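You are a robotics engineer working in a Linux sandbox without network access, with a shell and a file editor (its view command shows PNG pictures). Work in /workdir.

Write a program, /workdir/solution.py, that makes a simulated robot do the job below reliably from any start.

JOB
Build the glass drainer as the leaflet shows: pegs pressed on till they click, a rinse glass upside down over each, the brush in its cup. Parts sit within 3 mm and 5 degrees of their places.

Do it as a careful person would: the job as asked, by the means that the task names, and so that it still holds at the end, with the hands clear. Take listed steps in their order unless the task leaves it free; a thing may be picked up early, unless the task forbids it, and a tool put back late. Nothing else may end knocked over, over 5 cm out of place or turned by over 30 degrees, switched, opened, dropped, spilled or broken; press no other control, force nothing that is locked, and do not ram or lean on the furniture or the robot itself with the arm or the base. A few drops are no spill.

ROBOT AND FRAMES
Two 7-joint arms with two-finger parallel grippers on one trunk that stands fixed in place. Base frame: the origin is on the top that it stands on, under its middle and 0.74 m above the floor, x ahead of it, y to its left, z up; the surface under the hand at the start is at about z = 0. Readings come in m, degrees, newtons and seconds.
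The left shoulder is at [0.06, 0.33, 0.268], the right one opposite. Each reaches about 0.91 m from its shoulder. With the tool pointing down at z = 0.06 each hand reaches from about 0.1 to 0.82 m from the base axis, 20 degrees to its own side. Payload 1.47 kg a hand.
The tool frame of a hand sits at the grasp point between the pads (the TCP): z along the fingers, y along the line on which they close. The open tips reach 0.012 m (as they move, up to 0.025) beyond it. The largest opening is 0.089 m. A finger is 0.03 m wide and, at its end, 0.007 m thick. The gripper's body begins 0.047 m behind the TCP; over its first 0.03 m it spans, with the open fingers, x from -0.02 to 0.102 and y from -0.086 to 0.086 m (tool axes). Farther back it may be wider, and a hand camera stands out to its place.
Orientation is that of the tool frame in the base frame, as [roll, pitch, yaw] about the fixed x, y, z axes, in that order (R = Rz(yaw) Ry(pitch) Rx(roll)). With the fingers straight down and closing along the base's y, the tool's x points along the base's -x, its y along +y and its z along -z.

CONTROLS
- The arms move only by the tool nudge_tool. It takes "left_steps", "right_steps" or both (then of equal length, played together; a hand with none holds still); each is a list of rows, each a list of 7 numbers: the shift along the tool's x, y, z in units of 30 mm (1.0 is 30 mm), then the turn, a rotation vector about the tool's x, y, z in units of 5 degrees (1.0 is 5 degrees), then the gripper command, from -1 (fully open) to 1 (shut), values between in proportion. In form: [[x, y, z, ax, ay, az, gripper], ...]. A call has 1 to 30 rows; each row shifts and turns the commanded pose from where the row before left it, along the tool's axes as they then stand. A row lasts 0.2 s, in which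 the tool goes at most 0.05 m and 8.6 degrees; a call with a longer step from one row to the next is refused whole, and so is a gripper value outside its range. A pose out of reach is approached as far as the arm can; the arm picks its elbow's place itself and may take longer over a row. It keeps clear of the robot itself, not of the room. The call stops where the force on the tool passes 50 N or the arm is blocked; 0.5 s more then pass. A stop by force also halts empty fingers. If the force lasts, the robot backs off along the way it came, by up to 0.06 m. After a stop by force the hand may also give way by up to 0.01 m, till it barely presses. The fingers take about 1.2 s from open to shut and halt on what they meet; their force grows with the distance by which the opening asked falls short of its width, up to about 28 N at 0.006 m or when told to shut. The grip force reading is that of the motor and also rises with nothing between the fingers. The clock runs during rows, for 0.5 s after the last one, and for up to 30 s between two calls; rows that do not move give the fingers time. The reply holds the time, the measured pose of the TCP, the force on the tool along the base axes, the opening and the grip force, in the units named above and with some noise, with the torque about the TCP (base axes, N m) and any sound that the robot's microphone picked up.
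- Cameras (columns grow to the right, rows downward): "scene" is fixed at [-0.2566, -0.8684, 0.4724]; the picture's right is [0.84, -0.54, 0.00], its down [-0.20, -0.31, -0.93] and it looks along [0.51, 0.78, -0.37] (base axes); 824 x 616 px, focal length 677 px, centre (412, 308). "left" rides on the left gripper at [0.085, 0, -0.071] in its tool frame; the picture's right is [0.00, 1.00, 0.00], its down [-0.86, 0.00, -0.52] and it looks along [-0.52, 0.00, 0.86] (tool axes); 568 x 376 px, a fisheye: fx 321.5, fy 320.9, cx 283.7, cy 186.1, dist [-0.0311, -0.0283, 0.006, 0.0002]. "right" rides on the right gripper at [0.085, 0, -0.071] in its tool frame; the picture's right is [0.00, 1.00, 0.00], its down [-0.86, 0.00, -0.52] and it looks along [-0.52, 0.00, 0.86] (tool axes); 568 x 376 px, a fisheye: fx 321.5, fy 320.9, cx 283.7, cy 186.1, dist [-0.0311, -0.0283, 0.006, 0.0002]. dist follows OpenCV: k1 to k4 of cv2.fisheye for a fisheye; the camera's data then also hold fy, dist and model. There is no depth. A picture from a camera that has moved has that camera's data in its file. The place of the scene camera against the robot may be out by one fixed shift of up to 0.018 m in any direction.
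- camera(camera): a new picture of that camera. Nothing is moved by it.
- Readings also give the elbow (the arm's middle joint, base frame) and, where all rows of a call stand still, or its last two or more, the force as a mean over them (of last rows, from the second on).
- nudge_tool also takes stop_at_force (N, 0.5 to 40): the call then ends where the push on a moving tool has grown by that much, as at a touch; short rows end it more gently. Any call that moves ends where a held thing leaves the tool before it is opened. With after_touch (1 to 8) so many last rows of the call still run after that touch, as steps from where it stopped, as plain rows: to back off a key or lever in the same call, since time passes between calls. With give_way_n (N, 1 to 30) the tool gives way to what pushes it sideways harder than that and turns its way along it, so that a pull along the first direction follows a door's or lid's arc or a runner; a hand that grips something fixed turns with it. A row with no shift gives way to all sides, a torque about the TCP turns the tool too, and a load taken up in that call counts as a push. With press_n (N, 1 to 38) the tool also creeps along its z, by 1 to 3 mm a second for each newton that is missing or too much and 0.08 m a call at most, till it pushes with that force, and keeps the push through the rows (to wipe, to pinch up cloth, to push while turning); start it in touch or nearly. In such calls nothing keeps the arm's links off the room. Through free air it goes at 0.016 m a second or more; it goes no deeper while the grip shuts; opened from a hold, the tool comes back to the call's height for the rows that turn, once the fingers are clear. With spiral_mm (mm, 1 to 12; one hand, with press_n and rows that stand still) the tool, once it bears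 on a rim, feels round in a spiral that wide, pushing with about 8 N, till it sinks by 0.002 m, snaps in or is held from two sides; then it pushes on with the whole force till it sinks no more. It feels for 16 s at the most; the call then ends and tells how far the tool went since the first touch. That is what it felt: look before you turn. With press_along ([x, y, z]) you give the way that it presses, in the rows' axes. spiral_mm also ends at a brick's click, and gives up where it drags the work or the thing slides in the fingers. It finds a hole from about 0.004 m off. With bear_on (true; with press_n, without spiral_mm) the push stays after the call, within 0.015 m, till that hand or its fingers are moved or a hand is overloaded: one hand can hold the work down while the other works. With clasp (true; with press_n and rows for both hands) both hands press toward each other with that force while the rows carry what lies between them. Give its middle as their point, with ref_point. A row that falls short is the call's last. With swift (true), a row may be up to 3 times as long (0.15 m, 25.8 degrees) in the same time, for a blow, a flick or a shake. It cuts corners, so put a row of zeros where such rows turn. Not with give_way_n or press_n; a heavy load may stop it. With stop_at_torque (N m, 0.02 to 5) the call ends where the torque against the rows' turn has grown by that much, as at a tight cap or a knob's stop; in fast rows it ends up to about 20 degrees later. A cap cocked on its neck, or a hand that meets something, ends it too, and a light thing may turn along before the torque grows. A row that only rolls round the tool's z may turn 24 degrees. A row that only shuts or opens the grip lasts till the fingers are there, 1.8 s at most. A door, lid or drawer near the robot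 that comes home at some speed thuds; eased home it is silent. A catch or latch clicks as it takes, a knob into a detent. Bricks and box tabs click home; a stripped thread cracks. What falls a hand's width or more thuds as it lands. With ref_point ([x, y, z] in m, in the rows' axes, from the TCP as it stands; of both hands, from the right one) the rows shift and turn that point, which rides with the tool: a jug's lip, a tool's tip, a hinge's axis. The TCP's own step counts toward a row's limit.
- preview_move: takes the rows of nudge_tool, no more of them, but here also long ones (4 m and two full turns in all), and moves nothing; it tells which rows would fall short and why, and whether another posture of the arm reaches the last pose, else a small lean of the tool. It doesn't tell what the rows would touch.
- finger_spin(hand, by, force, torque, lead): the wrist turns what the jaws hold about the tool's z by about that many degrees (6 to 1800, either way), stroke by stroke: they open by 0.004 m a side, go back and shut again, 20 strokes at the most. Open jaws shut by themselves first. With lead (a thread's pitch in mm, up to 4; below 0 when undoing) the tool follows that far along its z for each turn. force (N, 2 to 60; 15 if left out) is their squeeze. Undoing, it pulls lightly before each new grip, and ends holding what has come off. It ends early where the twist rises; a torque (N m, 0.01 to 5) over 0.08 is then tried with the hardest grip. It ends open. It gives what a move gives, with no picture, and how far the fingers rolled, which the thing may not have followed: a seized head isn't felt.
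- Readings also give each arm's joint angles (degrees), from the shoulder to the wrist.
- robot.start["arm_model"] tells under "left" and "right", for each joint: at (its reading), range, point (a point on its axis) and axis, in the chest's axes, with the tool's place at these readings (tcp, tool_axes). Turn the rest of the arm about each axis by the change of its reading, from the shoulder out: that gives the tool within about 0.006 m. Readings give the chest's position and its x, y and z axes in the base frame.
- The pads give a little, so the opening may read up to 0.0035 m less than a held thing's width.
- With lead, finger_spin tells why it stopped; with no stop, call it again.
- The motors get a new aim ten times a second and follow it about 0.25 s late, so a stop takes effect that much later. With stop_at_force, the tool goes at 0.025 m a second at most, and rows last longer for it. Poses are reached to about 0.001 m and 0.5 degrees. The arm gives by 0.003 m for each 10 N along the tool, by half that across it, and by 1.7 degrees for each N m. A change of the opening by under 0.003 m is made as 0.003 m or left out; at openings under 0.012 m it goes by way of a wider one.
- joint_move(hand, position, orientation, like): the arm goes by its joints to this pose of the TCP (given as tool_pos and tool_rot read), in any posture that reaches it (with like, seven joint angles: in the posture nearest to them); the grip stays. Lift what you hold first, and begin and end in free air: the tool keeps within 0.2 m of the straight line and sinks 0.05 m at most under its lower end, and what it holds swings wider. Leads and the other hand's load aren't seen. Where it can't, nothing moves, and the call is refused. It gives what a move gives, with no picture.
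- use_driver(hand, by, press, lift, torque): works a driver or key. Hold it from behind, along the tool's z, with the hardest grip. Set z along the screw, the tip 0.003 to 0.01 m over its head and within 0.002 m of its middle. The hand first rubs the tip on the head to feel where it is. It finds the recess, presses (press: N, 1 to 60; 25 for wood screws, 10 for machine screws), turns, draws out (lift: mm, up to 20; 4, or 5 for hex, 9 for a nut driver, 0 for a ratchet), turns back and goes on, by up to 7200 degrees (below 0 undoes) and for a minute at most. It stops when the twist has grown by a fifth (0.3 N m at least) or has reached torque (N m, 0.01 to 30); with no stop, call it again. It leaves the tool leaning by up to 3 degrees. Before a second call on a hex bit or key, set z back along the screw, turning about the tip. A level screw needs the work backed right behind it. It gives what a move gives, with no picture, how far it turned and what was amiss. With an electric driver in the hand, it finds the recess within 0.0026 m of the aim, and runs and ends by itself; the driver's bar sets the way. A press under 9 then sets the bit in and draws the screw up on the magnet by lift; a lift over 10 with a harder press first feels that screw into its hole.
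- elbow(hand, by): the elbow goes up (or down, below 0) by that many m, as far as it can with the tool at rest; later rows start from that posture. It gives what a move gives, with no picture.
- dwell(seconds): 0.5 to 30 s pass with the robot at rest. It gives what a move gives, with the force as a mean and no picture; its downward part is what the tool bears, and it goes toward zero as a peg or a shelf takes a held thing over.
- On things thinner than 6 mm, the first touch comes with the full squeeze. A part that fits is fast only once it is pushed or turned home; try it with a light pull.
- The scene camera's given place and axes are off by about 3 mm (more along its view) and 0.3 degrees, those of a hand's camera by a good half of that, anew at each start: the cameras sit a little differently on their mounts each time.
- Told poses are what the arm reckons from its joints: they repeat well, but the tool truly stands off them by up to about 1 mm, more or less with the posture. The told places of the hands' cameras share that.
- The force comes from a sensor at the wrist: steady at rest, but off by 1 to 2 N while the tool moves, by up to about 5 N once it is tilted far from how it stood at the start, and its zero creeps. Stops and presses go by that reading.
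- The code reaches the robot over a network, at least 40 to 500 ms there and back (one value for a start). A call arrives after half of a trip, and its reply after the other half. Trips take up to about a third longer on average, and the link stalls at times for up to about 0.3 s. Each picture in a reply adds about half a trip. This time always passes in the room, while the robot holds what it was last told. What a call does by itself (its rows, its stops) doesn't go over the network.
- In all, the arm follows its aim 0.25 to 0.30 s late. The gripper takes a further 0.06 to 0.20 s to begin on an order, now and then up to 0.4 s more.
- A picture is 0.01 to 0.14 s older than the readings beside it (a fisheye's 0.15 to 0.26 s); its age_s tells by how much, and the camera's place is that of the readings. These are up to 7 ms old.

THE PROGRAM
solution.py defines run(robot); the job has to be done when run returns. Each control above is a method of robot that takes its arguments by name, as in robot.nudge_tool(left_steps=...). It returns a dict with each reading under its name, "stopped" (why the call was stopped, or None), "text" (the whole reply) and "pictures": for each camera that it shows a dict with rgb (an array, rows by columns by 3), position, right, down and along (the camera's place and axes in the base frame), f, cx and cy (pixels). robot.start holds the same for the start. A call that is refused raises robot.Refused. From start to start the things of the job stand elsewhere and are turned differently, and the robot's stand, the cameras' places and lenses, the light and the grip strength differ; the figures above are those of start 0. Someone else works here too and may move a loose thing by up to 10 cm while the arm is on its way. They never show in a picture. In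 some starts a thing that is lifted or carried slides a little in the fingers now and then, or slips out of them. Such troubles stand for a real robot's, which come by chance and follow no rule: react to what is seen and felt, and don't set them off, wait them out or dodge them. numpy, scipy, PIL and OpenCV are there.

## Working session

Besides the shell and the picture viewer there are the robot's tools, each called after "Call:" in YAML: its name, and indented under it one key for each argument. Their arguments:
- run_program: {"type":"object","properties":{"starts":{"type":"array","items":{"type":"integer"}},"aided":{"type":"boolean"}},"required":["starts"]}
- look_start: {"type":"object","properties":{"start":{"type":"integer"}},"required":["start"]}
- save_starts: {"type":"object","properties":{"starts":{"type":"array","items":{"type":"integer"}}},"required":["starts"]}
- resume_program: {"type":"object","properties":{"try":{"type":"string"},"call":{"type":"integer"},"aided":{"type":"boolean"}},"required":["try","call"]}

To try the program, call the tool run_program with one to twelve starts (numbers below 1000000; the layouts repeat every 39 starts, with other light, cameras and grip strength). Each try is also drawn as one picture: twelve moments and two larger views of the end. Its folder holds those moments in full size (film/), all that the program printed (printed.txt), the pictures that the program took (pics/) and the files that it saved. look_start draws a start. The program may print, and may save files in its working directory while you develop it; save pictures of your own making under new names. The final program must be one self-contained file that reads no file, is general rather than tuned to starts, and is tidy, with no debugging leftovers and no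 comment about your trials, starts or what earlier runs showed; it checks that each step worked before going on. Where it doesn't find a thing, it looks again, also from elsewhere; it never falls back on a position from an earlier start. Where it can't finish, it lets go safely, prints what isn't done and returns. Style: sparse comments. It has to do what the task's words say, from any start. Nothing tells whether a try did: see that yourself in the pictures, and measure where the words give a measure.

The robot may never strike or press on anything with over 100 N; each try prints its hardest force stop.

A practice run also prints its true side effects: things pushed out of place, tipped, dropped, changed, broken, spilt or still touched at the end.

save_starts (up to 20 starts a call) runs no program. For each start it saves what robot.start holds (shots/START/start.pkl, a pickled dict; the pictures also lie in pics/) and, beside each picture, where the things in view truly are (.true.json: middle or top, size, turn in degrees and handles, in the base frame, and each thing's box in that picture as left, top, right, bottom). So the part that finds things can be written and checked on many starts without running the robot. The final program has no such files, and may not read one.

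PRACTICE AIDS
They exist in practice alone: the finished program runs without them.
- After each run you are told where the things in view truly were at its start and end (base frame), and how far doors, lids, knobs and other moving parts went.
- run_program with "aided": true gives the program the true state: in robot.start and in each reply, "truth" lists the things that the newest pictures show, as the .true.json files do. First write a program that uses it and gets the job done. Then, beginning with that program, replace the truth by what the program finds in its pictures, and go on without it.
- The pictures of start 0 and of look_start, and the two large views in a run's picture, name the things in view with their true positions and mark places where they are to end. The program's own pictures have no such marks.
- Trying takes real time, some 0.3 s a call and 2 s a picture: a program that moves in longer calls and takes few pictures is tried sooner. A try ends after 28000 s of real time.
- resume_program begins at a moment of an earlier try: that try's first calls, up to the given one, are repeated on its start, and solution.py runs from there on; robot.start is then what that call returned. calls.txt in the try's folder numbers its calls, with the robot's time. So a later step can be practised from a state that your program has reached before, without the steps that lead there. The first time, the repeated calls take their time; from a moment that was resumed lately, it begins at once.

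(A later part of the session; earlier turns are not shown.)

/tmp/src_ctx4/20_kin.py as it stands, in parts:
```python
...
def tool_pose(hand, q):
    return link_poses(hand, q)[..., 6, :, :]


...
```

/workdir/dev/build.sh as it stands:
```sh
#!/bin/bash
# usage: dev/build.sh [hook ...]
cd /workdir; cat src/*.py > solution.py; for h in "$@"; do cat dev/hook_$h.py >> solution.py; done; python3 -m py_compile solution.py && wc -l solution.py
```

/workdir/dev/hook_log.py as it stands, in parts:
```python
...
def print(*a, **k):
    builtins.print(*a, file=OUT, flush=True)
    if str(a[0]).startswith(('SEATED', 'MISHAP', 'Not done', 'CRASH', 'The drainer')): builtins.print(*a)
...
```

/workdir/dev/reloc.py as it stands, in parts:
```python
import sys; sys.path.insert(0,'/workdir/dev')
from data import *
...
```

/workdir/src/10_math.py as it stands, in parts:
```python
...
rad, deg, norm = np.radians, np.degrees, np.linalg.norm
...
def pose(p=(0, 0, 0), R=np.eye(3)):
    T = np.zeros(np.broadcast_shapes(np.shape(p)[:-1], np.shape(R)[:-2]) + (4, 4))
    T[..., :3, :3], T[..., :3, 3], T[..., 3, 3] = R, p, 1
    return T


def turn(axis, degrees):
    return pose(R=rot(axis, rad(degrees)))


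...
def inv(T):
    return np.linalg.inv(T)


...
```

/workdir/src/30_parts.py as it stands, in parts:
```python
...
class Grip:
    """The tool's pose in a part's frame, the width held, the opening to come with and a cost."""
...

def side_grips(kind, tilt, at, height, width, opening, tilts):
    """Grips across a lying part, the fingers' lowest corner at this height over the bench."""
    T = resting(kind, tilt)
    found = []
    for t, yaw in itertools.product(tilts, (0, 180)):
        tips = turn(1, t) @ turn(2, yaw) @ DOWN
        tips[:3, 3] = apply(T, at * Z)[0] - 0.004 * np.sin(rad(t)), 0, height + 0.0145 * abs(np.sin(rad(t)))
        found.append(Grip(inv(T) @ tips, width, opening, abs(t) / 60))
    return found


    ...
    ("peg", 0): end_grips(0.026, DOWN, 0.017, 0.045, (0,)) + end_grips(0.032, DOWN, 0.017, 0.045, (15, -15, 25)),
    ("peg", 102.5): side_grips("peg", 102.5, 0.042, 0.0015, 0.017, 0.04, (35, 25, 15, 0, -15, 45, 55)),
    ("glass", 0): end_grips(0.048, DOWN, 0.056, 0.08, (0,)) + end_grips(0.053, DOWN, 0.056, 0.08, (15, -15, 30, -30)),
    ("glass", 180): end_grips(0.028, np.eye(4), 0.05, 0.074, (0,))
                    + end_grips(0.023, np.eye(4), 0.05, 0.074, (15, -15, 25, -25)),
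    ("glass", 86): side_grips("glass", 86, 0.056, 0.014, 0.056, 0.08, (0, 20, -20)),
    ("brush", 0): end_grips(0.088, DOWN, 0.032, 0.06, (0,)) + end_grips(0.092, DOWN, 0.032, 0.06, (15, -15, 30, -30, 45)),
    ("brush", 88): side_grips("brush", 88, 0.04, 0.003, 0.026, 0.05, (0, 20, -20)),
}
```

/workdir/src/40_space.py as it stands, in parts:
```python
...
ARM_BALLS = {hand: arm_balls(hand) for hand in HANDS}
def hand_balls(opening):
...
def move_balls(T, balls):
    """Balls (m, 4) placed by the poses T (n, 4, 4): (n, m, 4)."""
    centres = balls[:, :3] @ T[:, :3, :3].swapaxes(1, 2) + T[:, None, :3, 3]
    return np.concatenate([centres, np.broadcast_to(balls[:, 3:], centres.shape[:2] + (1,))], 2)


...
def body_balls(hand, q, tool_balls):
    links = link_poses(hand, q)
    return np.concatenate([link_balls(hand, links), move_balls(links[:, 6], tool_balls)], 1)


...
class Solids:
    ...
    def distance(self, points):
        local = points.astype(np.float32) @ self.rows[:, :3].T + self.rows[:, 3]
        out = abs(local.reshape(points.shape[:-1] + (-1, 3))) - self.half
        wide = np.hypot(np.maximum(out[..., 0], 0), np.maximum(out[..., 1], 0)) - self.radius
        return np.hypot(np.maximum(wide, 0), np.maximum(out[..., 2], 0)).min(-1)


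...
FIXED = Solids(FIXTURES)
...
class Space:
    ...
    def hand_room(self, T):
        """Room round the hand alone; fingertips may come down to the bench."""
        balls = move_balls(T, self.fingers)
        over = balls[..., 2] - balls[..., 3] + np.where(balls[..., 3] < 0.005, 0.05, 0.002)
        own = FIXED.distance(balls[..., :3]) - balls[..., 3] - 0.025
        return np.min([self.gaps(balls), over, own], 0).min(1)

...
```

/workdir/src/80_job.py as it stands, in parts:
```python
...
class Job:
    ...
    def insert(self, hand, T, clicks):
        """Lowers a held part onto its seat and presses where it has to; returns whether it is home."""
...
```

View /workdir/view/t.jpg

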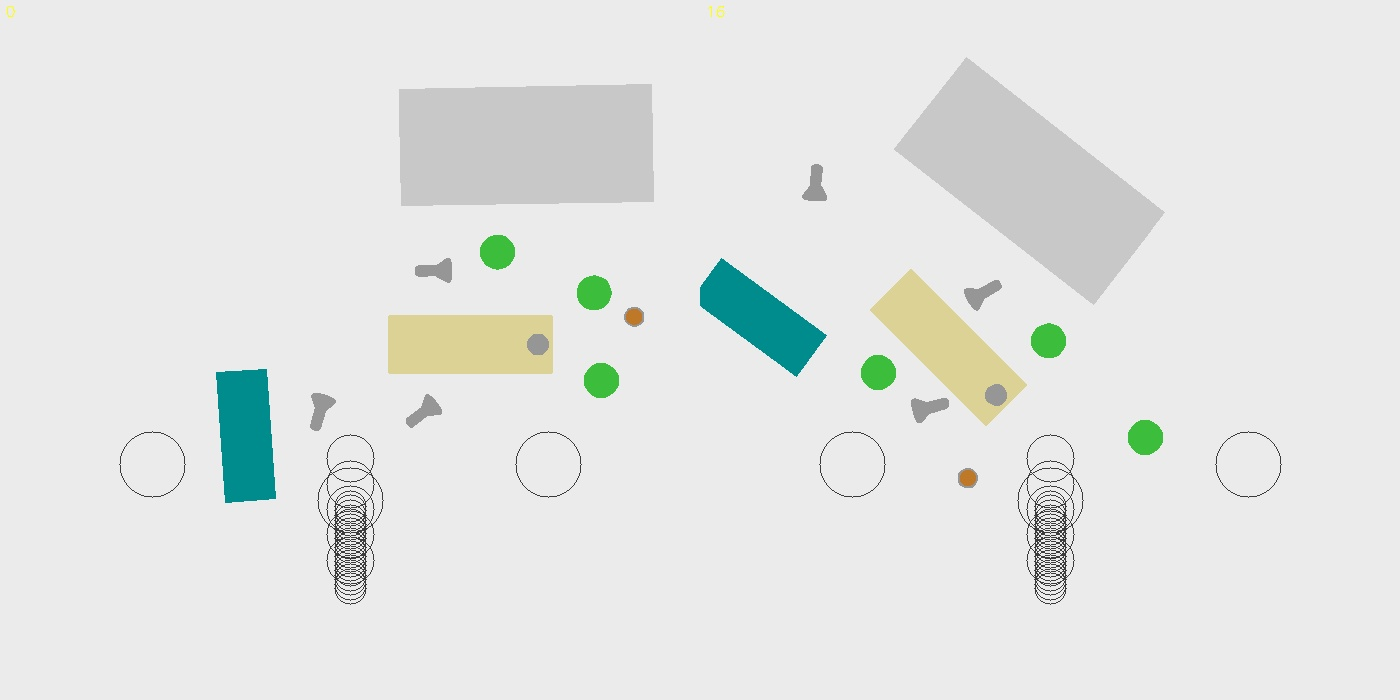

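```bash
cd /workdir && python3 - <<'E'
def sub(f, a, b):
    s=open(f).read(); assert s.count(a)==1,(f,a,s.count(a)); open(f,'w').write(s.replace(a,b))
sub('src/40_space.py','''        """Room round the hand alone; fingertips may come down to the bench."""
        balls = move_balls(T, self.fingers)
        over = balls[..., 2] - balls[..., 3] + np.where(balls[..., 3] < 0.005, 0.05, 0.002)
        own = FIXED.distance(balls[..., :3]) - balls[..., 3] - 0.025
''','''        """Room round the hand alone. Fingertips may come down to the bench; the robot keeps well off its own body."""
        balls = move_balls(T, self.fingers)
        over = balls[..., 2] - balls[..., 3]
        over += np.where((balls[..., 3] < 0.005) & (over > -0.001), 0.05, 0.002)
        own = np.maximum(FIXED.distance(balls[..., :3]) - balls[..., 3] - 0.03, 0.006)
''')
sub('src/30_parts.py','def side_grips(kind, tilt, at, height, width, opening, tilts):','def side_grips(kind, tilt, at, height, width, opening, tilts, cost=0.0):')
sub('src/30_parts.py','found.append(Grip(inv(T) @ tips, width, opening, abs(t) / 60))','found.append(Grip(inv(T) @ tips, width, opening, cost + abs(t) / 60))')
sub('src/30_parts.py','''    ("peg", 102.5): side_grips("peg", 102.5, 0.042, 0.0015, 0.017, 0.04, (35, 25, 15, 0, -15, 45, 55)),
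''','''    ("peg", 102.5): side_grips("peg", 102.5, 0.042, 0.0015, 0.017, 0.04, (35, 25, 15, 0, -15, 45, 55))
                    + side_grips("peg", 102.5, 0.002, 0.006, 0.04, 0.056, (0, 20, -20), 4)
                    + [Grip(pose([0.005, 0, 0.028]) @ turn(1, 90) @ turn(2, a), 0.056, 0.074, 6) for a in (90, -90)],
''')
sub('src/30_parts.py','''    ("glass", 86): side_grips("glass", 86, 0.056, 0.014, 0.056, 0.08, (0, 20, -20)),
''','''    ("glass", 86): side_grips("glass", 86, 0.056, 0.014, 0.056, 0.08, (0, 20, -20))
                   + side_grips("glass", 86, 0.02, 0.012, 0.051, 0.068, (0, 20, -20), 4),
''')
sub('src/30_parts.py','''    ("brush", 88): side_grips("brush", 88, 0.04, 0.003, 0.026, 0.05, (0, 20, -20)),
''','''    ("brush", 88): side_grips("brush", 88, 0.04, 0.003, 0.026, 0.05, (0, 20, -20))
                   + side_grips("brush", 88, 0.09, 0.004, 0.032, 0.05, (0, 20, -20), 4),
''')
E
(timeout 570 python3 dev/offline.py 16 0 > /tmp/o1.txt 2>&1 &) ; timeout 570 python3 dev/offline.py 2 21; sleep 20; cat /tmp/o1.txt
```

```text
2 64s pa:l0(0.1) pe:l35>67(2.2) pe:l0(0.9) pe:l35>67(2.3) pe:l0(0.9) pe:l24>67(2.6) pe:l0(1.0) gl:r0H0(0.0) gl:r0H0(0.5) gl:r29H0(2.2) br:r0(0.0)
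21 62s pa:l0(0.1) pe:l24>67(3.3) pe:l0(0.9) pe:l35>49(4.0) pe:l0(0.9) pe:r0>0(4.4) pe:r14>69(3.8) pe:l0(1.0) gl:l0H0(0.0) gl:r0H0(0.0) gl:r0H0(0.7) br:l0(0.0)
16 114s pa:l0(1.8) pe:l35>67(2.6) pe:l0(1.5) pe:l0>0(4.2) pe:l14>69(4.0) pe:l0(1.4) pe:r0>0(9.5) pe:l24>67(2.9) pe:l0(1.2) gl:l0H0(0.0) gl:l0H0(0.0) gl:r0H0(0.3) br:r0(0.2)
```

```bash
sleep 30; cat /tmp/o1.txt; cd /workdir; dev/build.sh log
```

```text
16 114s pa:l0(1.8) pe:l35>67(2.6) pe:l0(1.5) pe:l0>0(4.2) pe:l14>69(4.0) pe:l0(1.4) pe:r0>0(9.5) pe:l24>67(2.9) pe:l0(1.2) gl:l0H0(0.0) gl:l0H0(0.0) gl:r0H0(0.3) br:r0(0.2)
2069 solution.py
```

Call:
run_program:
  starts: [16,21,7,29,1,3,4,5,6,9,10,11]
  aided: true

```text
start 16: the program ran to its end; ended at 933 s after 549 calls; force stops 0; side effects: none; picture: runs/019_start16/film.png
truly, at the start (base frame, m): drip pan middle [0.305, 0.486, 0.009], turned 54.0 degrees; rinse glass middle [0.213, 0.287, 0.036], turned 4.0 degrees; rinse glass middle [0.105, -0.158, 0.036], turned 173.0 degrees; rinse glass middle [0.266, 0.003, 0.036], turned 134.0 degrees; glass brush middle [0.037, 0.138, 0.06], turned -90.0 degrees; drying peg middle [0.531, 0.391, 0.014], turned -4.0 degrees; drying peg middle [0.348, 0.109, 0.014], turned -60.0 degrees; drying peg middle [0.156, 0.198, 0.014], turned -75.0 degrees; glass drainer leaflet middle [0.533, 0.034, 0.133], turned -128.0 degrees; drainer base middle [0.255, 0.17, 0.024], turned -135.0 degrees
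truly, at the end (base frame, m): drip pan middle [0.271, 0.185, 0.031], turned 45.0 degrees; rinse glass middle [0.271, 0.184, 0.062], turned -103.0 degrees; rinse glass middle [0.32, 0.234, 0.062], turned 22.0 degrees; rinse glass middle [0.222, 0.135, 0.062], turned 83.0 degrees; glass brush middle [0.175, 0.09, 0.082], turned -167.0 degrees; drying peg middle [0.221, 0.136, 0.054], turned -30.0 degrees; drying peg middle [0.27, 0.185, 0.054], turned 43.0 degrees; drying peg middle [0.32, 0.235, 0.054], turned -31.0 degrees; drainer base middle [0.255, 0.17, 0.024], turned -135.0 degrees; glass drainer leaflet middle [0.533, 0.034, 0.133], turned -128.0 degrees
The drainer is built.
SEATED 8 calls 548 pictures 79 wall 1628 cpu 200

start 21: the program ran to its end; ended at 980 s after 509 calls; force stops 0; side effects: none; picture: runs/019_start21/film.png
truly, at the start (base frame, m): drip pan middle [0.441, 0.607, 0.009], turned 164.0 degrees; rinse glass middle [0.151, -0.125, 0.036], turned 160.0 degrees; rinse glass middle [0.244, 0.348, 0.036], turned 30.0 degrees; rinse glass middle [0.176, 0.101, 0.036], turned 114.0 degrees; glass brush middle [0.275, 0.051, 0.06], turned 95.0 degrees; drying peg middle [0.606, 0.632, 0.014], turned 143.0 degrees; drying peg middle [0.356, 0.428, 0.014], turned -31.0 degrees; drying peg middle [0.278, 0.257, 0.014], turned 149.0 degrees; drainer base middle [0.396, 0.241, 0.024], turned -135.0 degrees; glass drainer leaflet middle [0.608, 0.027, 0.133], turned -138.0 degrees
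truly, at the end (base frame, m): drip pan middle [0.411, 0.257, 0.031], turned 45.0 degrees; rinse glass middle [0.46, 0.307, 0.062], turned 150.0 degrees; rinse glass middle [0.361, 0.207, 0.062], turned -30.0 degrees; rinse glass middle [0.411, 0.256, 0.062], turned 6.0 degrees; glass brush middle [0.316, 0.161, 0.082], turned 14.0 degrees; drying peg middle [0.362, 0.207, 0.054], turned 136.0 degrees; drying peg middle [0.411, 0.256, 0.054], turned -60.0 degrees; drying peg middle [0.461, 0.306, 0.054], turned -88.0 degrees; drainer base middle [0.396, 0.241, 0.024], turned -135.0 degrees
MISHAP the right arm did not get where it was sent
The drainer is built.
SEATED 8 calls 503 pictures 73 wall 1610 cpu 161

start 7: the program ran to its end; ended at 768 s after 414 calls; force stops 0; side effects: none; picture: runs/019_start7/film.png
truly, at the start (base frame, m): drip pan middle [0.315, 0.507, 0.009], turned 157.0 degrees; rinse glass middle [0.033, -0.204, 0.036], turned 111.0 degrees; rinse glass middle [0.082, -0.092, 0.036], turned 178.0 degrees; glass brush middle [0.119, 0.158, 0.06], turned -170.0 degrees; drying peg middle [0.366, 0.149, 0.014], turned -122.0 degrees; drying peg middle [0.531, 0.379, 0.014], turned 20.0 degrees; drying peg middle [0.15, 0.248, 0.014], turned 77.0 degrees; glass drainer leaflet middle [0.481, 0.064, 0.133], turned -134.0 degrees; drainer base middle [0.255, 0.17, 0.024], turned -135.0 degrees
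truly, at the end (base frame, m): drip pan middle [0.27, 0.185, 0.031], turned 45.0 degrees; rinse glass middle [0.0, 0.194, 0.036], turned -153.0 degrees; rinse glass middle [0.033, -0.204, 0.036], turned 111.0 degrees; rinse glass middle [0.082, -0.092, 0.036], turned 178.0 degrees; glass brush middle [0.323, -0.24, 0.06], turned 144.0 degrees; drying peg middle [0.27, 0.185, 0.054], turned 89.0 degrees; drying peg middle [0.221, 0.136, 0.054], turned 29.0 degrees; drying peg middle [0.15, 0.248, 0.014], turned 77.0 degrees; glass drainer leaflet middle [0.481, 0.064, 0.133], turned -134.0 degrees; drainer base middle [0.255, 0.17, 0.024], turned -135.0 degrees
MISHAP the left arm finds no free way
MISHAP the peg is not where it was
MISHAP the right arm stopped short
MISHAP no peg was found that can be brought to the base
MISHAP the right arm stopped short
MISHAP the right arm stopped short
MISHAP no peg was found that can be brought to the base
MISHAP the right arm stopped short
MISHAP no peg was found that can be brought to the base
MISHAP the right arm stopped short
MISHAP no peg was found that can be brought to the base
MISHAP the right arm stopped short
MISHAP the right arm stopped short
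MISHAP the right arm stopped short
Not done: peg 3, glass 1, glass 2, glass 3, brush 1 (the right arm stopped short)
SEATED 3 calls 414 pictures 67 wall 1334 cpu 224

start 29: the program ran to its end; ended at 998 s after 547 calls; force stops 0; side effects: none; picture: runs/019_start29/film.png
truly, at the start (base frame, m): drip pan middle [0.055, -0.143, 0.009], turned -155.0 degrees; rinse glass middle [0.759, -0.306, 0.036], turned 100.0 degrees; rinse glass middle [0.387, -0.461, 0.036], turned -93.0 degrees; rinse glass middle [0.471, -0.537, 0.036], turned 140.0 degrees; glass brush middle [0.539, -0.396, 0.06], turned -61.0 degrees; drying peg middle [0.444, -0.113, 0.014], turned 36.0 degrees; drying peg middle [0.293, -0.337, 0.014], turned -80.0 degrees; drying peg middle [0.282, -0.009, 0.014], turned 63.0 degrees; glass drainer leaflet middle [0.588, -0.005, 0.133], turned -54.0 degrees; drainer base middle [0.396, -0.241, 0.024], turned -45.0 degrees
truly, at the end (base frame, m): drip pan middle [0.38, -0.225, 0.031], turned 135.0 degrees; rinse glass middle [0.43, -0.274, 0.062], turned 90.0 degrees; rinse glass middle [0.331, -0.174, 0.062], turned -45.0 degrees; rinse glass middle [0.38, -0.226, 0.062], turned 163.0 degrees; glass brush middle [0.475, -0.319, 0.082], turned -10.0 degrees; drying peg middle [0.331, -0.175, 0.054], turned -12.0 degrees; drying peg middle [0.38, -0.225, 0.054], turned -12.0 degrees; drying peg middle [0.43, -0.274, 0.054], turned 61.0 degrees; drainer base middle [0.396, -0.241, 0.024], turned -45.0 degrees; glass drainer leaflet middle [0.588, -0.005, 0.133], turned -54.0 degrees
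MISHAP the right arm did not get where it was sent
The drainer is built.
SEATED 8 calls 547 pictures 75 wall 1628 cpu 151

start 1: the program ran to its end; ended at 885 s after 549 calls; force stops 0; side effects: none; picture: runs/019_start1/film.png
truly, at the start (base frame, m): drip pan middle [0.708, 0.548, 0.009], turned 39.0 degrees; rinse glass middle [0.174, 0.279, 0.036], turned 66.0 degrees; rinse glass middle [0.28, 0.027, 0.036], turned 54.0 degrees; rinse glass middle [0.109, 0.213, 0.036], turned 47.0 degrees; glass brush middle [0.156, -0.034, 0.06], turned 172.0 degrees; drying peg middle [0.381, 0.394, 0.014], turned -30.0 degrees; drying peg middle [0.23, 0.363, 0.014], turned -91.0 degrees; drying peg middle [0.488, 0.428, 0.014], turned 60.0 degrees; glass drainer leaflet middle [0.629, 0.097, 0.133], turned -127.0 degrees; drainer base middle [0.361, 0.205, 0.024], turned -135.0 degrees
truly, at the end (base frame, m): drip pan middle [0.376, 0.222, 0.031], turned 45.0 degrees; rinse glass middle [0.426, 0.27, 0.062], turned -67.0 degrees; rinse glass middle [0.328, 0.173, 0.062], turned 9.0 degrees; rinse glass middle [0.377, 0.221, 0.062], turned 52.0 degrees; glass brush middle [0.282, 0.125, 0.082], turned -141.0 degrees; drying peg middle [0.376, 0.221, 0.054], turned -104.0 degrees; drying peg middle [0.426, 0.27, 0.054], turned 150.0 degrees; drying peg middle [0.327, 0.171, 0.054], turned 122.0 degrees; drainer base middle [0.361, 0.205, 0.024], turned -135.0 degrees; glass drainer leaflet middle [0.629, 0.097, 0.133], turned -127.0 degrees
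MISHAP the glass cannot be taken as planned
MISHAP the left arm did not get where it was sent
The drainer is built.
SEATED 8 calls 545 pictures 79 wall 1596 cpu 148

start 3: the program ran to its end; ended at 914 s after 500 calls; force stops 0; side effects: none; picture: runs/019_start3/film.png
truly, at the start (base frame, m): drip pan middle [0.577, 0.61, 0.009], turned 46.0 degrees; rinse glass middle [0.211, 0.318, 0.036], turned -157.0 degrees; rinse glass middle [0.445, 0.188, 0.036], turned -44.0 degrees; rinse glass middle [0.354, 0.453, 0.036], turned -90.0 degrees; glass brush middle [0.196, -0.059, 0.06], turned 68.0 degrees; drying peg middle [0.774, 0.45, 0.014], turned -35.0 degrees; drying peg middle [0.617, 0.292, 0.014], turned 59.0 degrees; drying peg middle [0.294, 0.53, 0.014], turned 77.0 degrees; glass drainer leaflet middle [0.52, 0.007, 0.133], turned -142.0 degrees; drainer base middle [0.361, 0.276, 0.024], turned -135.0 degrees
truly, at the end (base frame, m): drip pan middle [0.377, 0.292, 0.031], turned 45.0 degrees; rinse glass middle [0.377, 0.29, 0.062], turned 66.0 degrees; rinse glass middle [0.327, 0.242, 0.062], turned 178.0 degrees; rinse glass middle [0.426, 0.34, 0.062], turned 134.0 degrees; glass brush middle [0.281, 0.196, 0.082], turned 146.0 degrees; drying peg middle [0.426, 0.341, 0.054], turned -14.0 degrees; drying peg middle [0.327, 0.242, 0.054], turned 46.0 degrees; drying peg middle [0.376, 0.291, 0.054], turned -14.0 degrees; drainer base middle [0.36, 0.276, 0.024], turned -135.0 degrees
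The drainer is built.
SEATED 8 calls 497 pictures 73 wall 1514 cpu 124

start 4: the program ran to its end; ended at 858 s after 538 calls; force stops 0; side effects: none; picture: runs/019_start4/film.png
truly, at the start (base frame, m): drip pan middle [0.493, 0.633, 0.009], turned 171.0 degrees; rinse glass middle [0.178, 0.269, 0.036], turned -11.0 degrees; rinse glass middle [0.186, -0.084, 0.036], turned 133.0 degrees; rinse glass middle [0.216, 0.108, 0.036], turned 114.0 degrees; glass brush middle [0.294, -0.078, 0.06], turned -34.0 degrees; drying peg middle [0.295, 0.443, 0.014], turned -85.0 degrees; drying peg middle [0.545, 0.4, 0.014], turned -114.0 degrees; drying peg middle [0.318, 0.323, 0.014], turned 80.0 degrees; glass drainer leaflet middle [0.561, 0.028, 0.133], turned -147.0 degrees; drainer base middle [0.396, 0.241, 0.024], turned -135.0 degrees
truly, at the end (base frame, m): drip pan middle [0.411, 0.257, 0.031], turned 45.0 degrees; rinse glass middle [0.462, 0.306, 0.062], turned 178.0 degrees; rinse glass middle [0.412, 0.257, 0.062], turned 5.0 degrees; rinse glass middle [0.364, 0.207, 0.062], turned -18.0 degrees; glass brush middle [0.317, 0.162, 0.082], turned 19.0 degrees; drying peg middle [0.461, 0.306, 0.054], turned -3.0 degrees; drying peg middle [0.411, 0.256, 0.054], turned 32.0 degrees; drying peg middle [0.362, 0.207, 0.054], turned -44.0 degrees; drainer base middle [0.396, 0.241, 0.024], turned -135.0 degrees; glass drainer leaflet middle [0.561, 0.028, 0.133], turned -147.0 degrees
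MISHAP the left arm finds no free way
MISHAP the left arm finds no free way
MISHAP the peg slipped from the right hand
MISHAP the peg slipped from the left hand
MISHAP the peg slipped from the left hand
The drainer is built.
SEATED 8 calls 538 pictures 83 wall 1486 cpu 160

start 5: the program ran to its end; ended at 2259 s after 1187 calls; force stops 0; side effects: none; picture: runs/019_start5/film.png
truly, at the start (base frame, m): drip pan middle [0.516, 0.571, 0.009], turned 46.0 degrees; rinse glass middle [0.39, -0.147, 0.036], turned 79.0 degrees; rinse glass middle [0.127, 0.127, 0.036], turned 88.0 degrees; rinse glass middle [0.221, 0.056, 0.036], turned -14.0 degrees; glass brush middle [0.316, -0.06, 0.06], turned -108.0 degrees; drying peg middle [0.659, 0.491, 0.014], turned 42.0 degrees; drying peg middle [0.309, 0.224, 0.014], turned -104.0 degrees; drying peg middle [0.594, 0.341, 0.014], turned -167.0 degrees; glass drainer leaflet middle [0.635, 0.078, 0.133], turned -135.0 degrees; drainer base middle [0.396, 0.17, 0.024], turned -135.0 degrees
truly, at the end (base frame, m): drip pan middle [0.412, 0.185, 0.031], turned 45.0 degrees; rinse glass middle [0.39, -0.147, 0.036], turned 79.0 degrees; rinse glass middle [0.172, 0.034, 0.026], turned 32.0 degrees; rinse glass middle [0.361, 0.137, 0.062], turned -16.0 degrees; glass brush middle [0.316, -0.06, 0.06], turned -108.0 degrees; drying peg middle [0.362, 0.136, 0.054], turned 16.0 degrees; drying peg middle [0.461, 0.235, 0.054], turned 90.0 degrees; drying peg middle [0.412, 0.185, 0.054], turned 104.0 degrees
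MISHAP unseated glass True
MISHAP the glass slipped from the right hand
MISHAP the glass slipped from the right hand
MISHAP the right arm did not get where it was sent
MISHAP the right arm finds no free way
MISHAP the left arm finds no free way
MISHAP the left arm finds no free way
MISHAP the right arm finds no free way
MISHAP the right arm finds no free way
MISHAP the right arm finds no free way
MISHAP the right arm finds no free way
MISHAP the right arm finds no free way
MISHAP the right arm finds no free way
MISHAP the right arm finds no free way
MISHAP the right arm finds no free way
MISHAP the right arm finds no free way
MISHAP the right arm finds no free way
MISHAP the right arm finds no free way
MISHAP the right arm finds no free way
MISHAP the right arm finds no free way
MISHAP the right arm finds no free way
MISHAP the right arm finds no free way
MISHAP the right arm finds no free way
MISHAP the right arm finds no free way
MISHAP the right arm finds no free way
MISHAP the right arm finds no free way
MISHAP the left arm finds no free way
MISHAP the right arm finds no free way
MISHAP the left arm finds no free way
MISHAP the right arm finds no free way
MISHAP the right arm finds no free way
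MISHAP the right arm finds no free way
MISHAP the right arm finds no free way
MISHAP the right arm finds no free way
MISHAP the right arm finds no free way
MISHAP the right arm finds no free way
MISHAP the right arm finds no free way
MISHAP the left arm finds no free way
MISHAP the right arm finds no free way
MISHAP the left arm finds no free way
MISHAP the right arm finds no free way
MISHAP the right arm finds no free way
MISHAP the right arm finds no free way
MISHAP the right arm finds no free way
MISHAP the right arm finds no free way
MISHAP the right arm finds no free way
MISHAP the right arm finds no free way
MISHAP the right arm finds no free way
MISHAP the right arm finds no free way
MISHAP the right arm finds no free way
MISHAP the right arm finds no free way
MISHAP the right arm finds no free way
MISHAP the right arm finds no free way
Not done: glass 1, glass 2, glass 3, brush 1 (the right arm finds no free way)
SEATED 4 calls 1185 pictures 227 wall 3519 cpu 757

start 6: the program ran to its end; ended at 953 s after 592 calls; force stops 1, the hardest at 50 N; side effects: none; picture: runs/019_start6/film.png
truly, at the start (base frame, m): drip pan middle [0.03, -0.136, 0.009], turned -132.0 degrees; rinse glass middle [0.754, -0.363, 0.036], turned 27.0 degrees; rinse glass middle [0.628, -0.386, 0.036], turned 7.0 degrees; rinse glass middle [0.324, -0.399, 0.036], turned -81.0 degrees; glass brush middle [0.725, -0.444, 0.06], turned 26.0 degrees; drying peg middle [0.288, 0.076, 0.014], turned 73.0 degrees; drying peg middle [0.219, -0.051, 0.014], turned 178.0 degrees; drying peg middle [0.218, -0.202, 0.014], turned 152.0 degrees; glass drainer leaflet middle [0.595, -0.097, 0.133], turned -47.0 degrees; drainer base middle [0.396, -0.241,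 0.024], turned -45.0 degrees
truly, at the end (base frame, m): drip pan middle [0.38, -0.225, 0.031], turned -45.0 degrees; rinse glass middle [0.33, -0.175, 0.062], turned -24.0 degrees; rinse glass middle [0.38, -0.225, 0.062], turned -136.0 degrees; rinse glass middle [0.43, -0.275, 0.062], turned 64.0 degrees; glass brush middle [0.475, -0.319, 0.082], turned 121.0 degrees; drying peg middle [0.43, -0.274, 0.054], turned -79.0 degrees; drying peg middle [0.331, -0.175, 0.054], turned 98.0 degrees; drying peg middle [0.38, -0.225, 0.054], turned -141.0 degrees; drainer base middle [0.396, -0.241, 0.024], turned -45.0 degrees; glass drainer leaflet middle [0.595, -0.097, 0.133], turned -47.0 degrees
MISHAP the left arm did not get where it was sent
MISHAP the right arm did not get where it was sent
MISHAP the peg slipped from the left hand
MISHAP the peg slipped from the right hand
MISHAP the right arm did not get where it was sent
MISHAP the left arm did not get where it was sent
The drainer is built.
SEATED 8 calls 587 pictures 83 wall 1762 cpu 170

start 9: the program ran to its end; ended at 786 s after 477 calls; force stops 0; side effects: none; picture: runs/019_start9/film.png
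truly, at the start (base frame, m): drip pan middle [0.465, 0.41, 0.009], turned -134.0 degrees; rinse glass middle [0.159, 0.237, 0.036], turned -6.0 degrees; rinse glass middle [0.238, -0.073, 0.036], turned -75.0 degrees; rinse glass middle [0.107, -0.008, 0.036], turned 129.0 degrees; glass brush middle [0.058, 0.108, 0.06], turned -48.0 degrees; drying peg middle [0.547, 0.232, 0.014], turned -149.0 degrees; drying peg middle [0.586, 0.347, 0.014], turned 120.0 degrees; drying peg middle [0.244, 0.413, 0.014], turned 109.0 degrees; glass drainer leaflet middle [0.565, 0.012, 0.133], turned -134.0 degrees; drainer base middle [0.325, 0.17, 0.024], turned -135.0 degrees
truly, at the end (base frame, m): drip pan middle [0.341, 0.184, 0.031], turned -135.0 degrees; rinse glass middle [0.341, 0.184, 0.062], turned 135.0 degrees; rinse glass middle [0.291, 0.135, 0.062], turned -90.0 degrees; rinse glass middle [0.39, 0.233, 0.062], turned -10.0 degrees; glass brush middle [0.245, 0.091, 0.082], turned -80.0 degrees; drying peg middle [0.341, 0.185, 0.054], turned 45.0 degrees; drying peg middle [0.291, 0.136, 0.054], turned -43.0 degrees; drying peg middle [0.39, 0.235, 0.054], turned 44.0 degrees; drainer base middle [0.325, 0.17, 0.024], turned -135.0 degrees; glass drainer leaflet middle [0.565, 0.012, 0.133], turned -134.0 degrees
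The drainer is built.
SEATED 8 calls 473 pictures 71 wall 1318 cpu 118

start 10: the program ran to its end; ended at 1182 s after 640 calls; force stops 0; side effects: none; picture: runs/019_start10/film.png
truly, at the start (base frame, m): drip pan middle [0.452, 0.054, 0.009], turned 44.0 degrees; rinse glass middle [0.299, -0.066, 0.036], turned 133.0 degrees; rinse glass middle [0.128, -0.048, 0.036], turned -7.0 degrees; rinse glass middle [0.064, -0.155, 0.036], turned -103.0 degrees; glass brush middle [0.247, 0.259, 0.06], turned -115.0 degrees; drying peg middle [0.495, 0.306, 0.014], turned 134.0 degrees; drying peg middle [0.543, 0.223, 0.014], turned -55.0 degrees; drying peg middle [0.674, 0.35, 0.014], turned -40.0 degrees; glass drainer leaflet middle [0.592, -0.057, 0.133], turned -138.0 degrees; drainer base middle [0.325, 0.099, 0.024], turned -135.0 degrees
truly, at the end (base frame, m): drip pan middle [0.342, 0.115, 0.031], turned 44.0 degrees; rinse glass middle [0.343, 0.115, 0.062], turned 132.0 degrees; rinse glass middle [0.392, 0.163, 0.062], turned 61.0 degrees; rinse glass middle [0.293, 0.066, 0.062], turned -61.0 degrees; glass brush middle [0.246, 0.019, 0.082], turned -88.0 degrees; drying peg middle [0.291, 0.065, 0.054], turned 30.0 degrees; drying peg middle [0.341, 0.115, 0.054], turned 59.0 degrees; drying peg middle [0.39, 0.164, 0.054], turned 90.0 degrees; drainer base middle [0.325, 0.099, 0.024], turned -135.0 degrees; glass drainer leaflet middle [0.592, -0.057, 0.133], turned -138.0 degrees
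MISHAP the right arm did not get where it was sent
MISHAP the pan is not where it was
MISHAP the pan is not where it was
MISHAP the right arm did not get where it was sent
MISHAP the right arm did not get where it was sent
MISHAP the right arm did not get where it was sent
MISHAP unseated glass True
MISHAP unseated glass True
The drainer is built.
SEATED 8 calls 635 pictures 94 wall 1936 cpu 175

start 11: the program ran to its end; ended at 775 s after 462 calls; force stops 0; side effects: none; picture: runs/019_start11/film.png
truly, at the start (base frame, m): drip pan middle [0.612, 0.546, 0.009], turned 107.0 degrees; rinse glass middle [0.18, 0.044, 0.036], turned 132.0 degrees; rinse glass middle [0.244, 0.088, 0.036], turned 37.0 degrees; rinse glass middle [0.09, 0.086, 0.036], turned 71.0 degrees; glass brush middle [0.476, 0.093, 0.06], turned -54.0 degrees; drying peg middle [0.385, 0.493, 0.014], turned -162.0 degrees; drying peg middle [0.467, 0.443, 0.014], turned 155.0 degrees; drying peg middle [0.254, 0.309, 0.014], turned -73.0 degrees; glass drainer leaflet middle [0.707, 0.088, 0.133], turned -134.0 degrees; drainer base middle [0.396, 0.241, 0.024], turned -135.0 degrees
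truly, at the end (base frame, m): drip pan middle [0.411, 0.255, 0.031], turned 45.0 degrees; rinse glass middle [0.413, 0.256, 0.062], turned -33.0 degrees; rinse glass middle [0.363, 0.205, 0.062], turned -50.0 degrees; rinse glass middle [0.461, 0.305, 0.062], turned -50.0 degrees; glass brush middle [0.317, 0.162, 0.082], turned -40.0 degrees; drying peg middle [0.461, 0.306, 0.054], turned -16.0 degrees; drying peg middle [0.362, 0.207, 0.054], turned 121.0 degrees; drying peg middle [0.411, 0.256, 0.054], turned 14.0 degrees; drainer base middle [0.396, 0.241, 0.024], turned -135.0 degrees
MISHAP the glass is not where it was
The drainer is built.
SEATED 8 calls 462 pictures 70 wall 1392 cpu 122
```

```bash
cd /workdir; cat > dev/summary.sh <<'E'
#!/bin/bash
# usage: summary.sh runprefix
cd /workdir
for r in runs/$1*; do echo "$r: $(grep -h '^SEATED' $r/dev.txt) | $(grep -h '^MISHAP' $r/dev.txt | sed 's/MISHAP //; s/the //g' | sort | uniq -c | awk '{$1=$1};1' | tr '\n' ';')"; done
E
chmod +x dev/summary.sh; grep -h 'POSTURE OFF\|REFUSED' runs/019_*/dev.txt | cut -c1-200 | grep -c . ; for r in 21 29 1 6 10; do echo "== $r"; grep -B3 'did not get' runs/019_start$r/dev.txt | grep -v '^--' | cut -c1-330; done
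```

```text
48
== 21
#35 REFUSED it found no way there; nothing moved {'hand': 'right', 'position': [0.01, -0.288, 0.365], 'orientation': [134.907, -48.084, -136.639], 'like': [-35.815, -62.413, 23.075, 146.726, -5.463, 152.251, 118.0]} [[14.9, 15.2, 15.3, 96.3, 6.2, 35.2, 30.2], [-34.1, -51.5, 13.8, 129.3, -13.1, 149.2, 132.3]]
#36 REFUSED it found no way there; nothing moved {'hand': 'right', 'position': [0.01, -0.288, 0.365], 'orientation': [134.907, -48.084, -136.639], 'like': [-35.815, -62.413, 23.075, 146.726, -5.463, 152.251, 118.0]} [[14.9, 15.2, 15.3, 96.3, 6.2, 35.1, 30.2], [-36.7, -57.6, 19.4, 138.2, -10.0, 150.5, 123.1]]
#36 REFUSED it found no way there; nothing moved {'hand': 'right', 'position': [0.02, -0.299, 0.38], 'orientation': [141.06, -48.83, -142.215], 'like': [-36.258, -60.007, 21.238, 142.463, -7.731, 151.375, 120.55]} [[14.9, 15.2, 15.3, 96.3, 6.2, 35.1, 30.2], [-36.7, -57.6, 19.4, 138.2, -10.0, 150.5, 123.1]]
MISHAP the right arm did not get where it was sent
== 29
== #106 t180 advance ('peg', 2)
  way right peg [ 0.281 -0.01   0.014] tilt 15 stop [0.28 0.02] cost 2.9
#110 POSTURE OFF 0.075 [[113.0, -48.0, 13.0, 78.0, 1.0, 84.0, 0.0], [135.0, -45.0, 7.0, 79.0, -14.0, 86.0, 13.0]]
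MISHAP the right arm did not get where it was sent
== 1
#439 REFUSED it found no way there; nothing moved {'hand': 'left', 'position': [0.343, 0.192, 0.26], 'orientation': [-56.951, 2.261, 130.045], 'like': [-1.728, 41.183, -3.499, 111.806, 51.2, 144.808, 110.414]} [[3.6, 9.7, -5.3, 108.5, 23.9, 115.7, 29.6], [65.8, -19.9, 6.8, 134.6, -37.6, 35.2, 57.4]]
#440 REFUSED it found no way there; nothing moved {'hand': 'left', 'position': [0.343, 0.192, 0.26], 'orientation': [-56.951, 2.261, 130.045], 'like': [-1.728, 41.183, -3.499, 111.806, 51.2, 144.808, 110.414]} [[1.1, 25.3, -4.6, 110.3, 37.7, 130.2, 70.1], [65.8, -19.9, 6.8, 134.6, -37.6, 35.2, 57.4]]
#441 REFUSED it found no way there; nothing moved {'hand': 'left', 'position': [0.343, 0.192, 0.26], 'orientation': [-56.951, 2.261, 130.045], 'like': [-1.728, 41.183, -3.499, 111.806, 51.2, 144.808, 110.414]} [[-0.3, 33.3, -4.0, 110.8, 44.4, 137.5, 90.2], [65.8, -19.9, 6.9, 134.6, -37.6, 35.2, 57.4]]
MISHAP the left arm did not get where it was sent
== 6
  #63 t100 clasp pan 0.084 [ 0.03  -0.136  0.016]
#66 POSTURE OFF 0.026 [[-44.0, 21.0, -23.0, 67.0, -0.0, 47.0, 17.0], [-46.0, 19.0, -39.0, 58.0, 9.0, 46.0, 26.0]]
#66 t104 joint l swing_to<<genexpr>  p[0.095, -0.1525, 0.0934] F[-1.9, 1.5, -1.5] w0.0904 stops so far: 1, the hardest at 50 N stopped (left hand): the force on the tool passed its limit at 50 N (the readings are from after the stop)
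MISHAP the left arm did not get where it was sent
#89 REFUSED it found no way there; nothing moved {'hand': 'right', 'position': [-0.069, 0.077, 0.721], 'orientation': [-132.968, -17.837, 48.424], 'like': [100.238, -17.063, -1.71, 71.29, 17.927, 79.413, 46.438]} [[21.0, -19.7, -0.7, 84.7, -0.3, 110.2, -9.2], [77.3, -13.4, 13.6, 63.0, -2.8, 61.4, 30.9]]
#90 REFUSED it found no way there; nothing moved {'hand': 'right', 'position': [-0.069, 0.077, 0.721], 'orientation': [-132.968, -17.837, 48.424], 'like': [100.238, -17.063, -1.71, 71.29, 17.927, 79.413, 46.438]} [[21.0, -19.7, -0.7, 84.7, -0.3, 110.2, -9.2], [85.0, -15.2, 8.4, 66.9, 9.0, 70.5, 38.0]]
#91 REFUSED it found no way there; nothing moved {'hand': 'right', 'position': [-0.069, 0.077, 0.721], 'orientation': [-132.968, -17.837, 48.424], 'like': [100.238, -17.063, -1.71, 71.29, 17.927, 79.413, 46.438]} [[21.0, -19.7, -0.7, 84.7, -0.3, 110.2, -9.2], [86.4, -16.2, 7.3, 68.9, 15.9, 75.4, 41.0]]
MISHAP the right arm did not get where it was sent
  way left peg [0.26  0.04  0.028] tilt 0  cost 0.9
#364 POSTURE OFF 0.016 [[150.0, -20.0, 0.0, 95.0, 0.0, 110.0, 152.0], [132.0, -22.0, -7.0, 100.0, 3.0, 122.0, 149.0]]
#364 t600 joint r swing_to<<genexpr>  p[-0.0941, -0.1137, 0.5574] F[-0.3, -0.7, 0.1] w0.0308 the right wrist leant on something, up to 57 N hardest press of base, trunk or arm so far: 39 N stops so far: 2, the hardest at 50 N stopped (right hand): the arm was blocked (hand on the robot's body)
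MISHAP the right arm did not get where it was sent
  way left peg [0.26  0.04  0.028] tilt 0  cost 0.9
#366 POSTURE OFF 0.011 [[-28.0, -20.0, -5.0, 66.0, -2.0, 83.0, 90.0], [-10.0, -20.0, 0.0, 95.0, 0.0, 110.0, 68.0]]
#366 t602 joint l swing_to<<genexpr>  p[0.3804, 0.2738, 0.5356] F[-0.4, -1.2, -0.8] w0.0452 hardest press of base, trunk or arm so far: 39 N stops so far: 3, the hardest at 50 N stopped (right hand): the arm was blocked (hand on the robot's body)
MISHAP the left arm did not get where it was sent
== 10
#31 POSTURE OFF 0.304 [[131.0, -52.0, 11.0, 79.0, 0.0, 90.0, -58.0], [53.0, 48.0, 174.0, 85.0, -58.0, 125.0, -9.0]]
MISHAP the right arm did not get where it was sent
#304 POSTURE OFF 0.039 [[96.0, -20.0, 10.0, 94.0, -51.0, 128.0, 118.0], [124.0, -19.0, -7.0, 95.0, -57.0, 134.0, 123.0]]
#304 REFUSED it found no way there; nothing moved {'hand': 'right', 'position': [0.254, -0.042, 0.621], 'orientation': [-102.471, -74.978, -110.2], 'like': [71.402, -7.819, 24.181, 97.729, -82.307, 127.495, 107.892]} [[-2.2, 64.2, 8.0, 72.0, 46.0, 132.2, -42.5], [124.1, -19.3, -7.2, 85.4, -57.1, 134.5, 123.3]]
#305 POSTURE OFF 0.044 [[98.0, -14.0, 8.0, 88.0, -70.0, 131.0, 116.0], [140.0, -15.0, -24.0, 89.0, -78.0, 140.0, 119.0]]
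MISHAP the right arm did not get where it was sent
  #433 t825 clasp glass 0.0563 [ 0.138 -0.052  0.072]
#437 REFUSED it found no way there; nothing moved {'hand': 'left', 'position': [0.435, 0.237, 0.284], 'orientation': [64.215, -14.042, -9.525], 'like': [-35.103, 31.485, 15.077, 119.162, 66.931, 124.14, -71.117]} [[-1.6, 22.0, 9.5, 116.3, 51.3, 112.6, -34.0], [140.0, -40.2, 0.0, 140.2, -0.1, 79.8, -106.9]]
#444 t845 joint r swing_to<<genexpr>  p[-0.0647, -0.036, 0.8494] F[2.6, -0.7, 0.3] w0.0745 stops so far: 1 stopped (right hand): the arm was blocked (hand on the robot's body)
MISHAP the right arm did not get where it was sent
#476 REFUSED it found no way there; nothing moved {'hand': 'right', 'position': [-0.054, 0.062, 0.759], 'orientation': [104.467, 38.784, -148.007], 'like': [106.376, -37.304, -1.723, 104.913, 13.215, 34.562, -143.195]} [[-24.3, 37.3, -0.5, 127.8, 74.0, 123.6, -82.0], [125.7, -44.7, -6.6, 99.9, 2.5, 33.7, -151.8]]
#477 POSTURE OFF 0.035 [[116.0, -41.0, -4.0, 78.0, 8.0, 34.0, -147.0], [126.0, -45.0, -7.0, 80.0, 2.0, 34.0, -152.0]]
#477 t906 joint r swing_to<<genexpr>  p[-0.065, -0.0364, 0.85] F[1.7, -0.3, 0.5] w0.0745 stops so far: 2 stopped (right hand): the arm was blocked (hand on the robot's body)
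MISHAP the right arm did not get where it was sent
```

```bash
cd /workdir && cat > /tmp/g.py <<'E'
import sys; sys.path.insert(0,'/workdir/dev')
from data import *
def rep(h,q,op,load=None):
    q=rad(np.array(q,float)); R=body_balls(h,q[None],hand_balls(op))[0]; n=len(ARM_BALLS[h][0])
    d=FIXED.distance(R[:,:3])-R[:,3]; d[:4]=1
    print(h,tool_pose(h,q)[:3,3].round(3),'z',tool_pose(h,q)[:3,2].round(2),'x',tool_pose(h,q)[:3,0].round(2))
    for i in np.argsort(d)[:3]: print('   ',d[i].round(3),'ball',i-n if i>=n else 'link%d'%ARM_BALLS[h][0][i],R[i].round(3))
rep('right',[132,-22,-7,100,3,122,149],.03)
rep('right',[150,-20,0,95,0,110,152],.03)
rep('right',[126,-45,-7,80,2,34,-152],.075)
rep('left',[-46,19,-39,58,9,46,26],.084)
E
python3 /tmp/g.py; ls runs/019_start6/film | head -20; grep -n 'POSTURE OFF' runs/019_*/dev.txt | cut -c1-200
```

```text
right [-0.094 -0.114  0.56 ] z [-0.07 -0.05 -1.  ] x [ 0.93 -0.37 -0.05]
    0.043 ball 0 [-0.078 -0.083  0.627  0.03 ]
    0.044 ball 10 [-0.127 -0.091  0.672  0.023]
    0.044 ball 9 [-0.129 -0.092  0.655  0.023]
right [-0.221 -0.168  0.537] z [-0.08  0.04 -1.  ] x [ 1.   -0.03 -0.08]
    0.06 ball link1 [ 0.023 -0.395  0.268  0.051]
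    0.094 ball link1 [ 0.033 -0.401  0.302  0.051]
    0.099 ball 4 [-0.21  -0.154  0.667  0.041]
right [-0.061 -0.037  0.849] z [-0.53  0.85  0.02] x [-0.49 -0.29 -0.82]
    0.06 ball link1 [-0.001 -0.374  0.268  0.051]
    0.071 ball 18 [-0.101 -0.047  0.864  0.004]
    0.077 ball 16 [-0.096 -0.044  0.873  0.004]
left [ 0.098 -0.15   0.09 ] z [-0.1   0.03 -0.99] x [-0.44 -0.9   0.01]
    0.025 ball 11 [ 0.065 -0.235  0.174  0.023]
    0.06 ball link1 [0.006 0.278 0.268 0.051]
    0.065 ball 12 [ 0.079 -0.213  0.195  0.013]
00_0s.png
01_36s.png
02_73s.png
03_108s.png
04_151s.png
05_229s.png
06_288s.png
07_409s.png
08_571s.png
09_705s.png
10_825s.png
11_953s.png
runs/019_start1/dev.txt:38:#172 POSTURE OFF 0.002 [[-16.0, 2.0, -1.0, 57.0, 19.0, 77.0, -4.0], [-0.0, 2.0, -17.0, 57.0, 20.0, 77.0, -4.0]]
runs/019_start10/dev.txt:1:#31 POSTURE OFF 0.304 [[131.0, -52.0, 11.0, 79.0, 0.0, 90.0, -58.0], [53.0, 48.0, 174.0, 85.0, -58.0, 125.0, -9.0]]
runs/019_start10/dev.txt:90:#304 POSTURE OFF 0.039 [[96.0, -20.0, 10.0, 94.0, -51.0, 128.0, 118.0], [124.0, -19.0, -7.0, 95.0, -57.0, 134.0, 123.0]]
runs/019_start10/dev.txt:92:#305 POSTURE OFF 0.044 [[98.0, -14.0, 8.0, 88.0, -70.0, 131.0, 116.0], [140.0, -15.0, -24.0, 89.0, -78.0, 140.0, 119.0]]
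runs/019_start10/dev.txt:104:#359 POSTURE OFF 0.004 [[53.0, -3.0, 7.0, 64.0, 0.0, 66.0, 44.0], [36.0, -3.0, 23.0, 64.0, 1.0, 66.0, 44.0]]
runs/019_start10/dev.txt:105:#360 POSTURE OFF 0.002 [[53.0, 1.0, 7.0, 56.0, -0.0, 54.0, 45.0], [37.0, 1.0, 23.0, 56.0, -1.0, 54.0, 45.0]]
runs/019_start10/dev.txt:144:#477 POSTURE OFF 0.035 [[116.0, -41.0, -4.0, 78.0, 8.0, 34.0, -147.0], [126.0, -45.0, -7.0, 80.0, 2.0, 34.0, -152.0]]
runs/019_start11/dev.txt:96:#335 POSTURE OFF 0.002 [[-10.0, 1.0, -24.0, 41.0, -50.0, 71.0, 38.0], [-28.0, 1.0, -6.0, 42.0, -50.0, 71.0, 38.0]]
runs/019_start21/dev.txt:75:#273 POSTURE OFF 0.033 [[142.0, -54.0, -11.0, 61.0, -17.0, 124.0, 113.0], [133.0, -53.0, -8.0, 61.0, -15.0, 122.0, 106.0]]
runs/019_start21/dev.txt:104:#364 POSTURE OFF 0.004 [[76.0, 2.0, -1.0, 51.0, 0.0, 49.0, -90.0], [60.0, 3.0, 15.0, 51.0, -1.0, 49.0, -89.0]]
runs/019_start29/dev.txt:15:#110 POSTURE OFF 0.075 [[113.0, -48.0, 13.0, 78.0, 1.0, 84.0, 0.0], [135.0, -45.0, 7.0, 79.0, -14.0, 86.0, 13.0]]
runs/019_start5/dev.txt:35:#155 POSTURE OFF 0.001 [[60.0, 0.0, -61.0, 52.0, 6.0, 37.0, 162.0], [30.0, 0.0, -30.0, 52.0, 6.0, 38.0, 163.0]]
runs/019_start5/dev.txt:112:#499 POSTURE OFF 0.035 [[78.0, -2.0, 3.0, 64.0, 0.0, 66.0, 51.0], [78.0, 5.0, 3.0, 54.0, -0.0, 49.0, 51.0]]
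runs/019_start5/dev.txt:115:#573 POSTURE OFF 0.538 [[-107.0, -85.0, -9.0, 53.0, -38.0, 135.0, -106.0], [40.0, -80.0, 12.0, 53.0, 38.0, 131.0, 97.0]]
runs/019_start6/dev.txt:7:#66 POSTURE OFF 0.026 [[-44.0, 21.0, -23.0, 67.0, -0.0, 47.0, 17.0], [-46.0, 19.0, -39.0, 58.0, 9.0, 46.0, 26.0]]
runs/019_start6/dev.txt:61:#237 POSTURE OFF 0.014 [[98.0, 16.0, -11.0, 63.0, -64.0, 83.0, 133.0], [91.0, 16.0, -9.0, 70.0, -50.0, 78.0, 103.0]]
runs/019_start6/dev.txt:102:#364 POSTURE OFF 0.016 [[150.0, -20.0, 0.0, 95.0, 0.0, 110.0, 152.0], [132.0, -22.0, -7.0, 100.0, 3.0, 122.0, 149.0]]
runs/019_start6/dev.txt:107:#366 POSTURE OFF 0.011 [[-28.0, -20.0, -5.0, 66.0, -2.0, 83.0, 90.0], [-10.0, -20.0, 0.0, 95.0, 0.0, 110.0, 68.0]]
```

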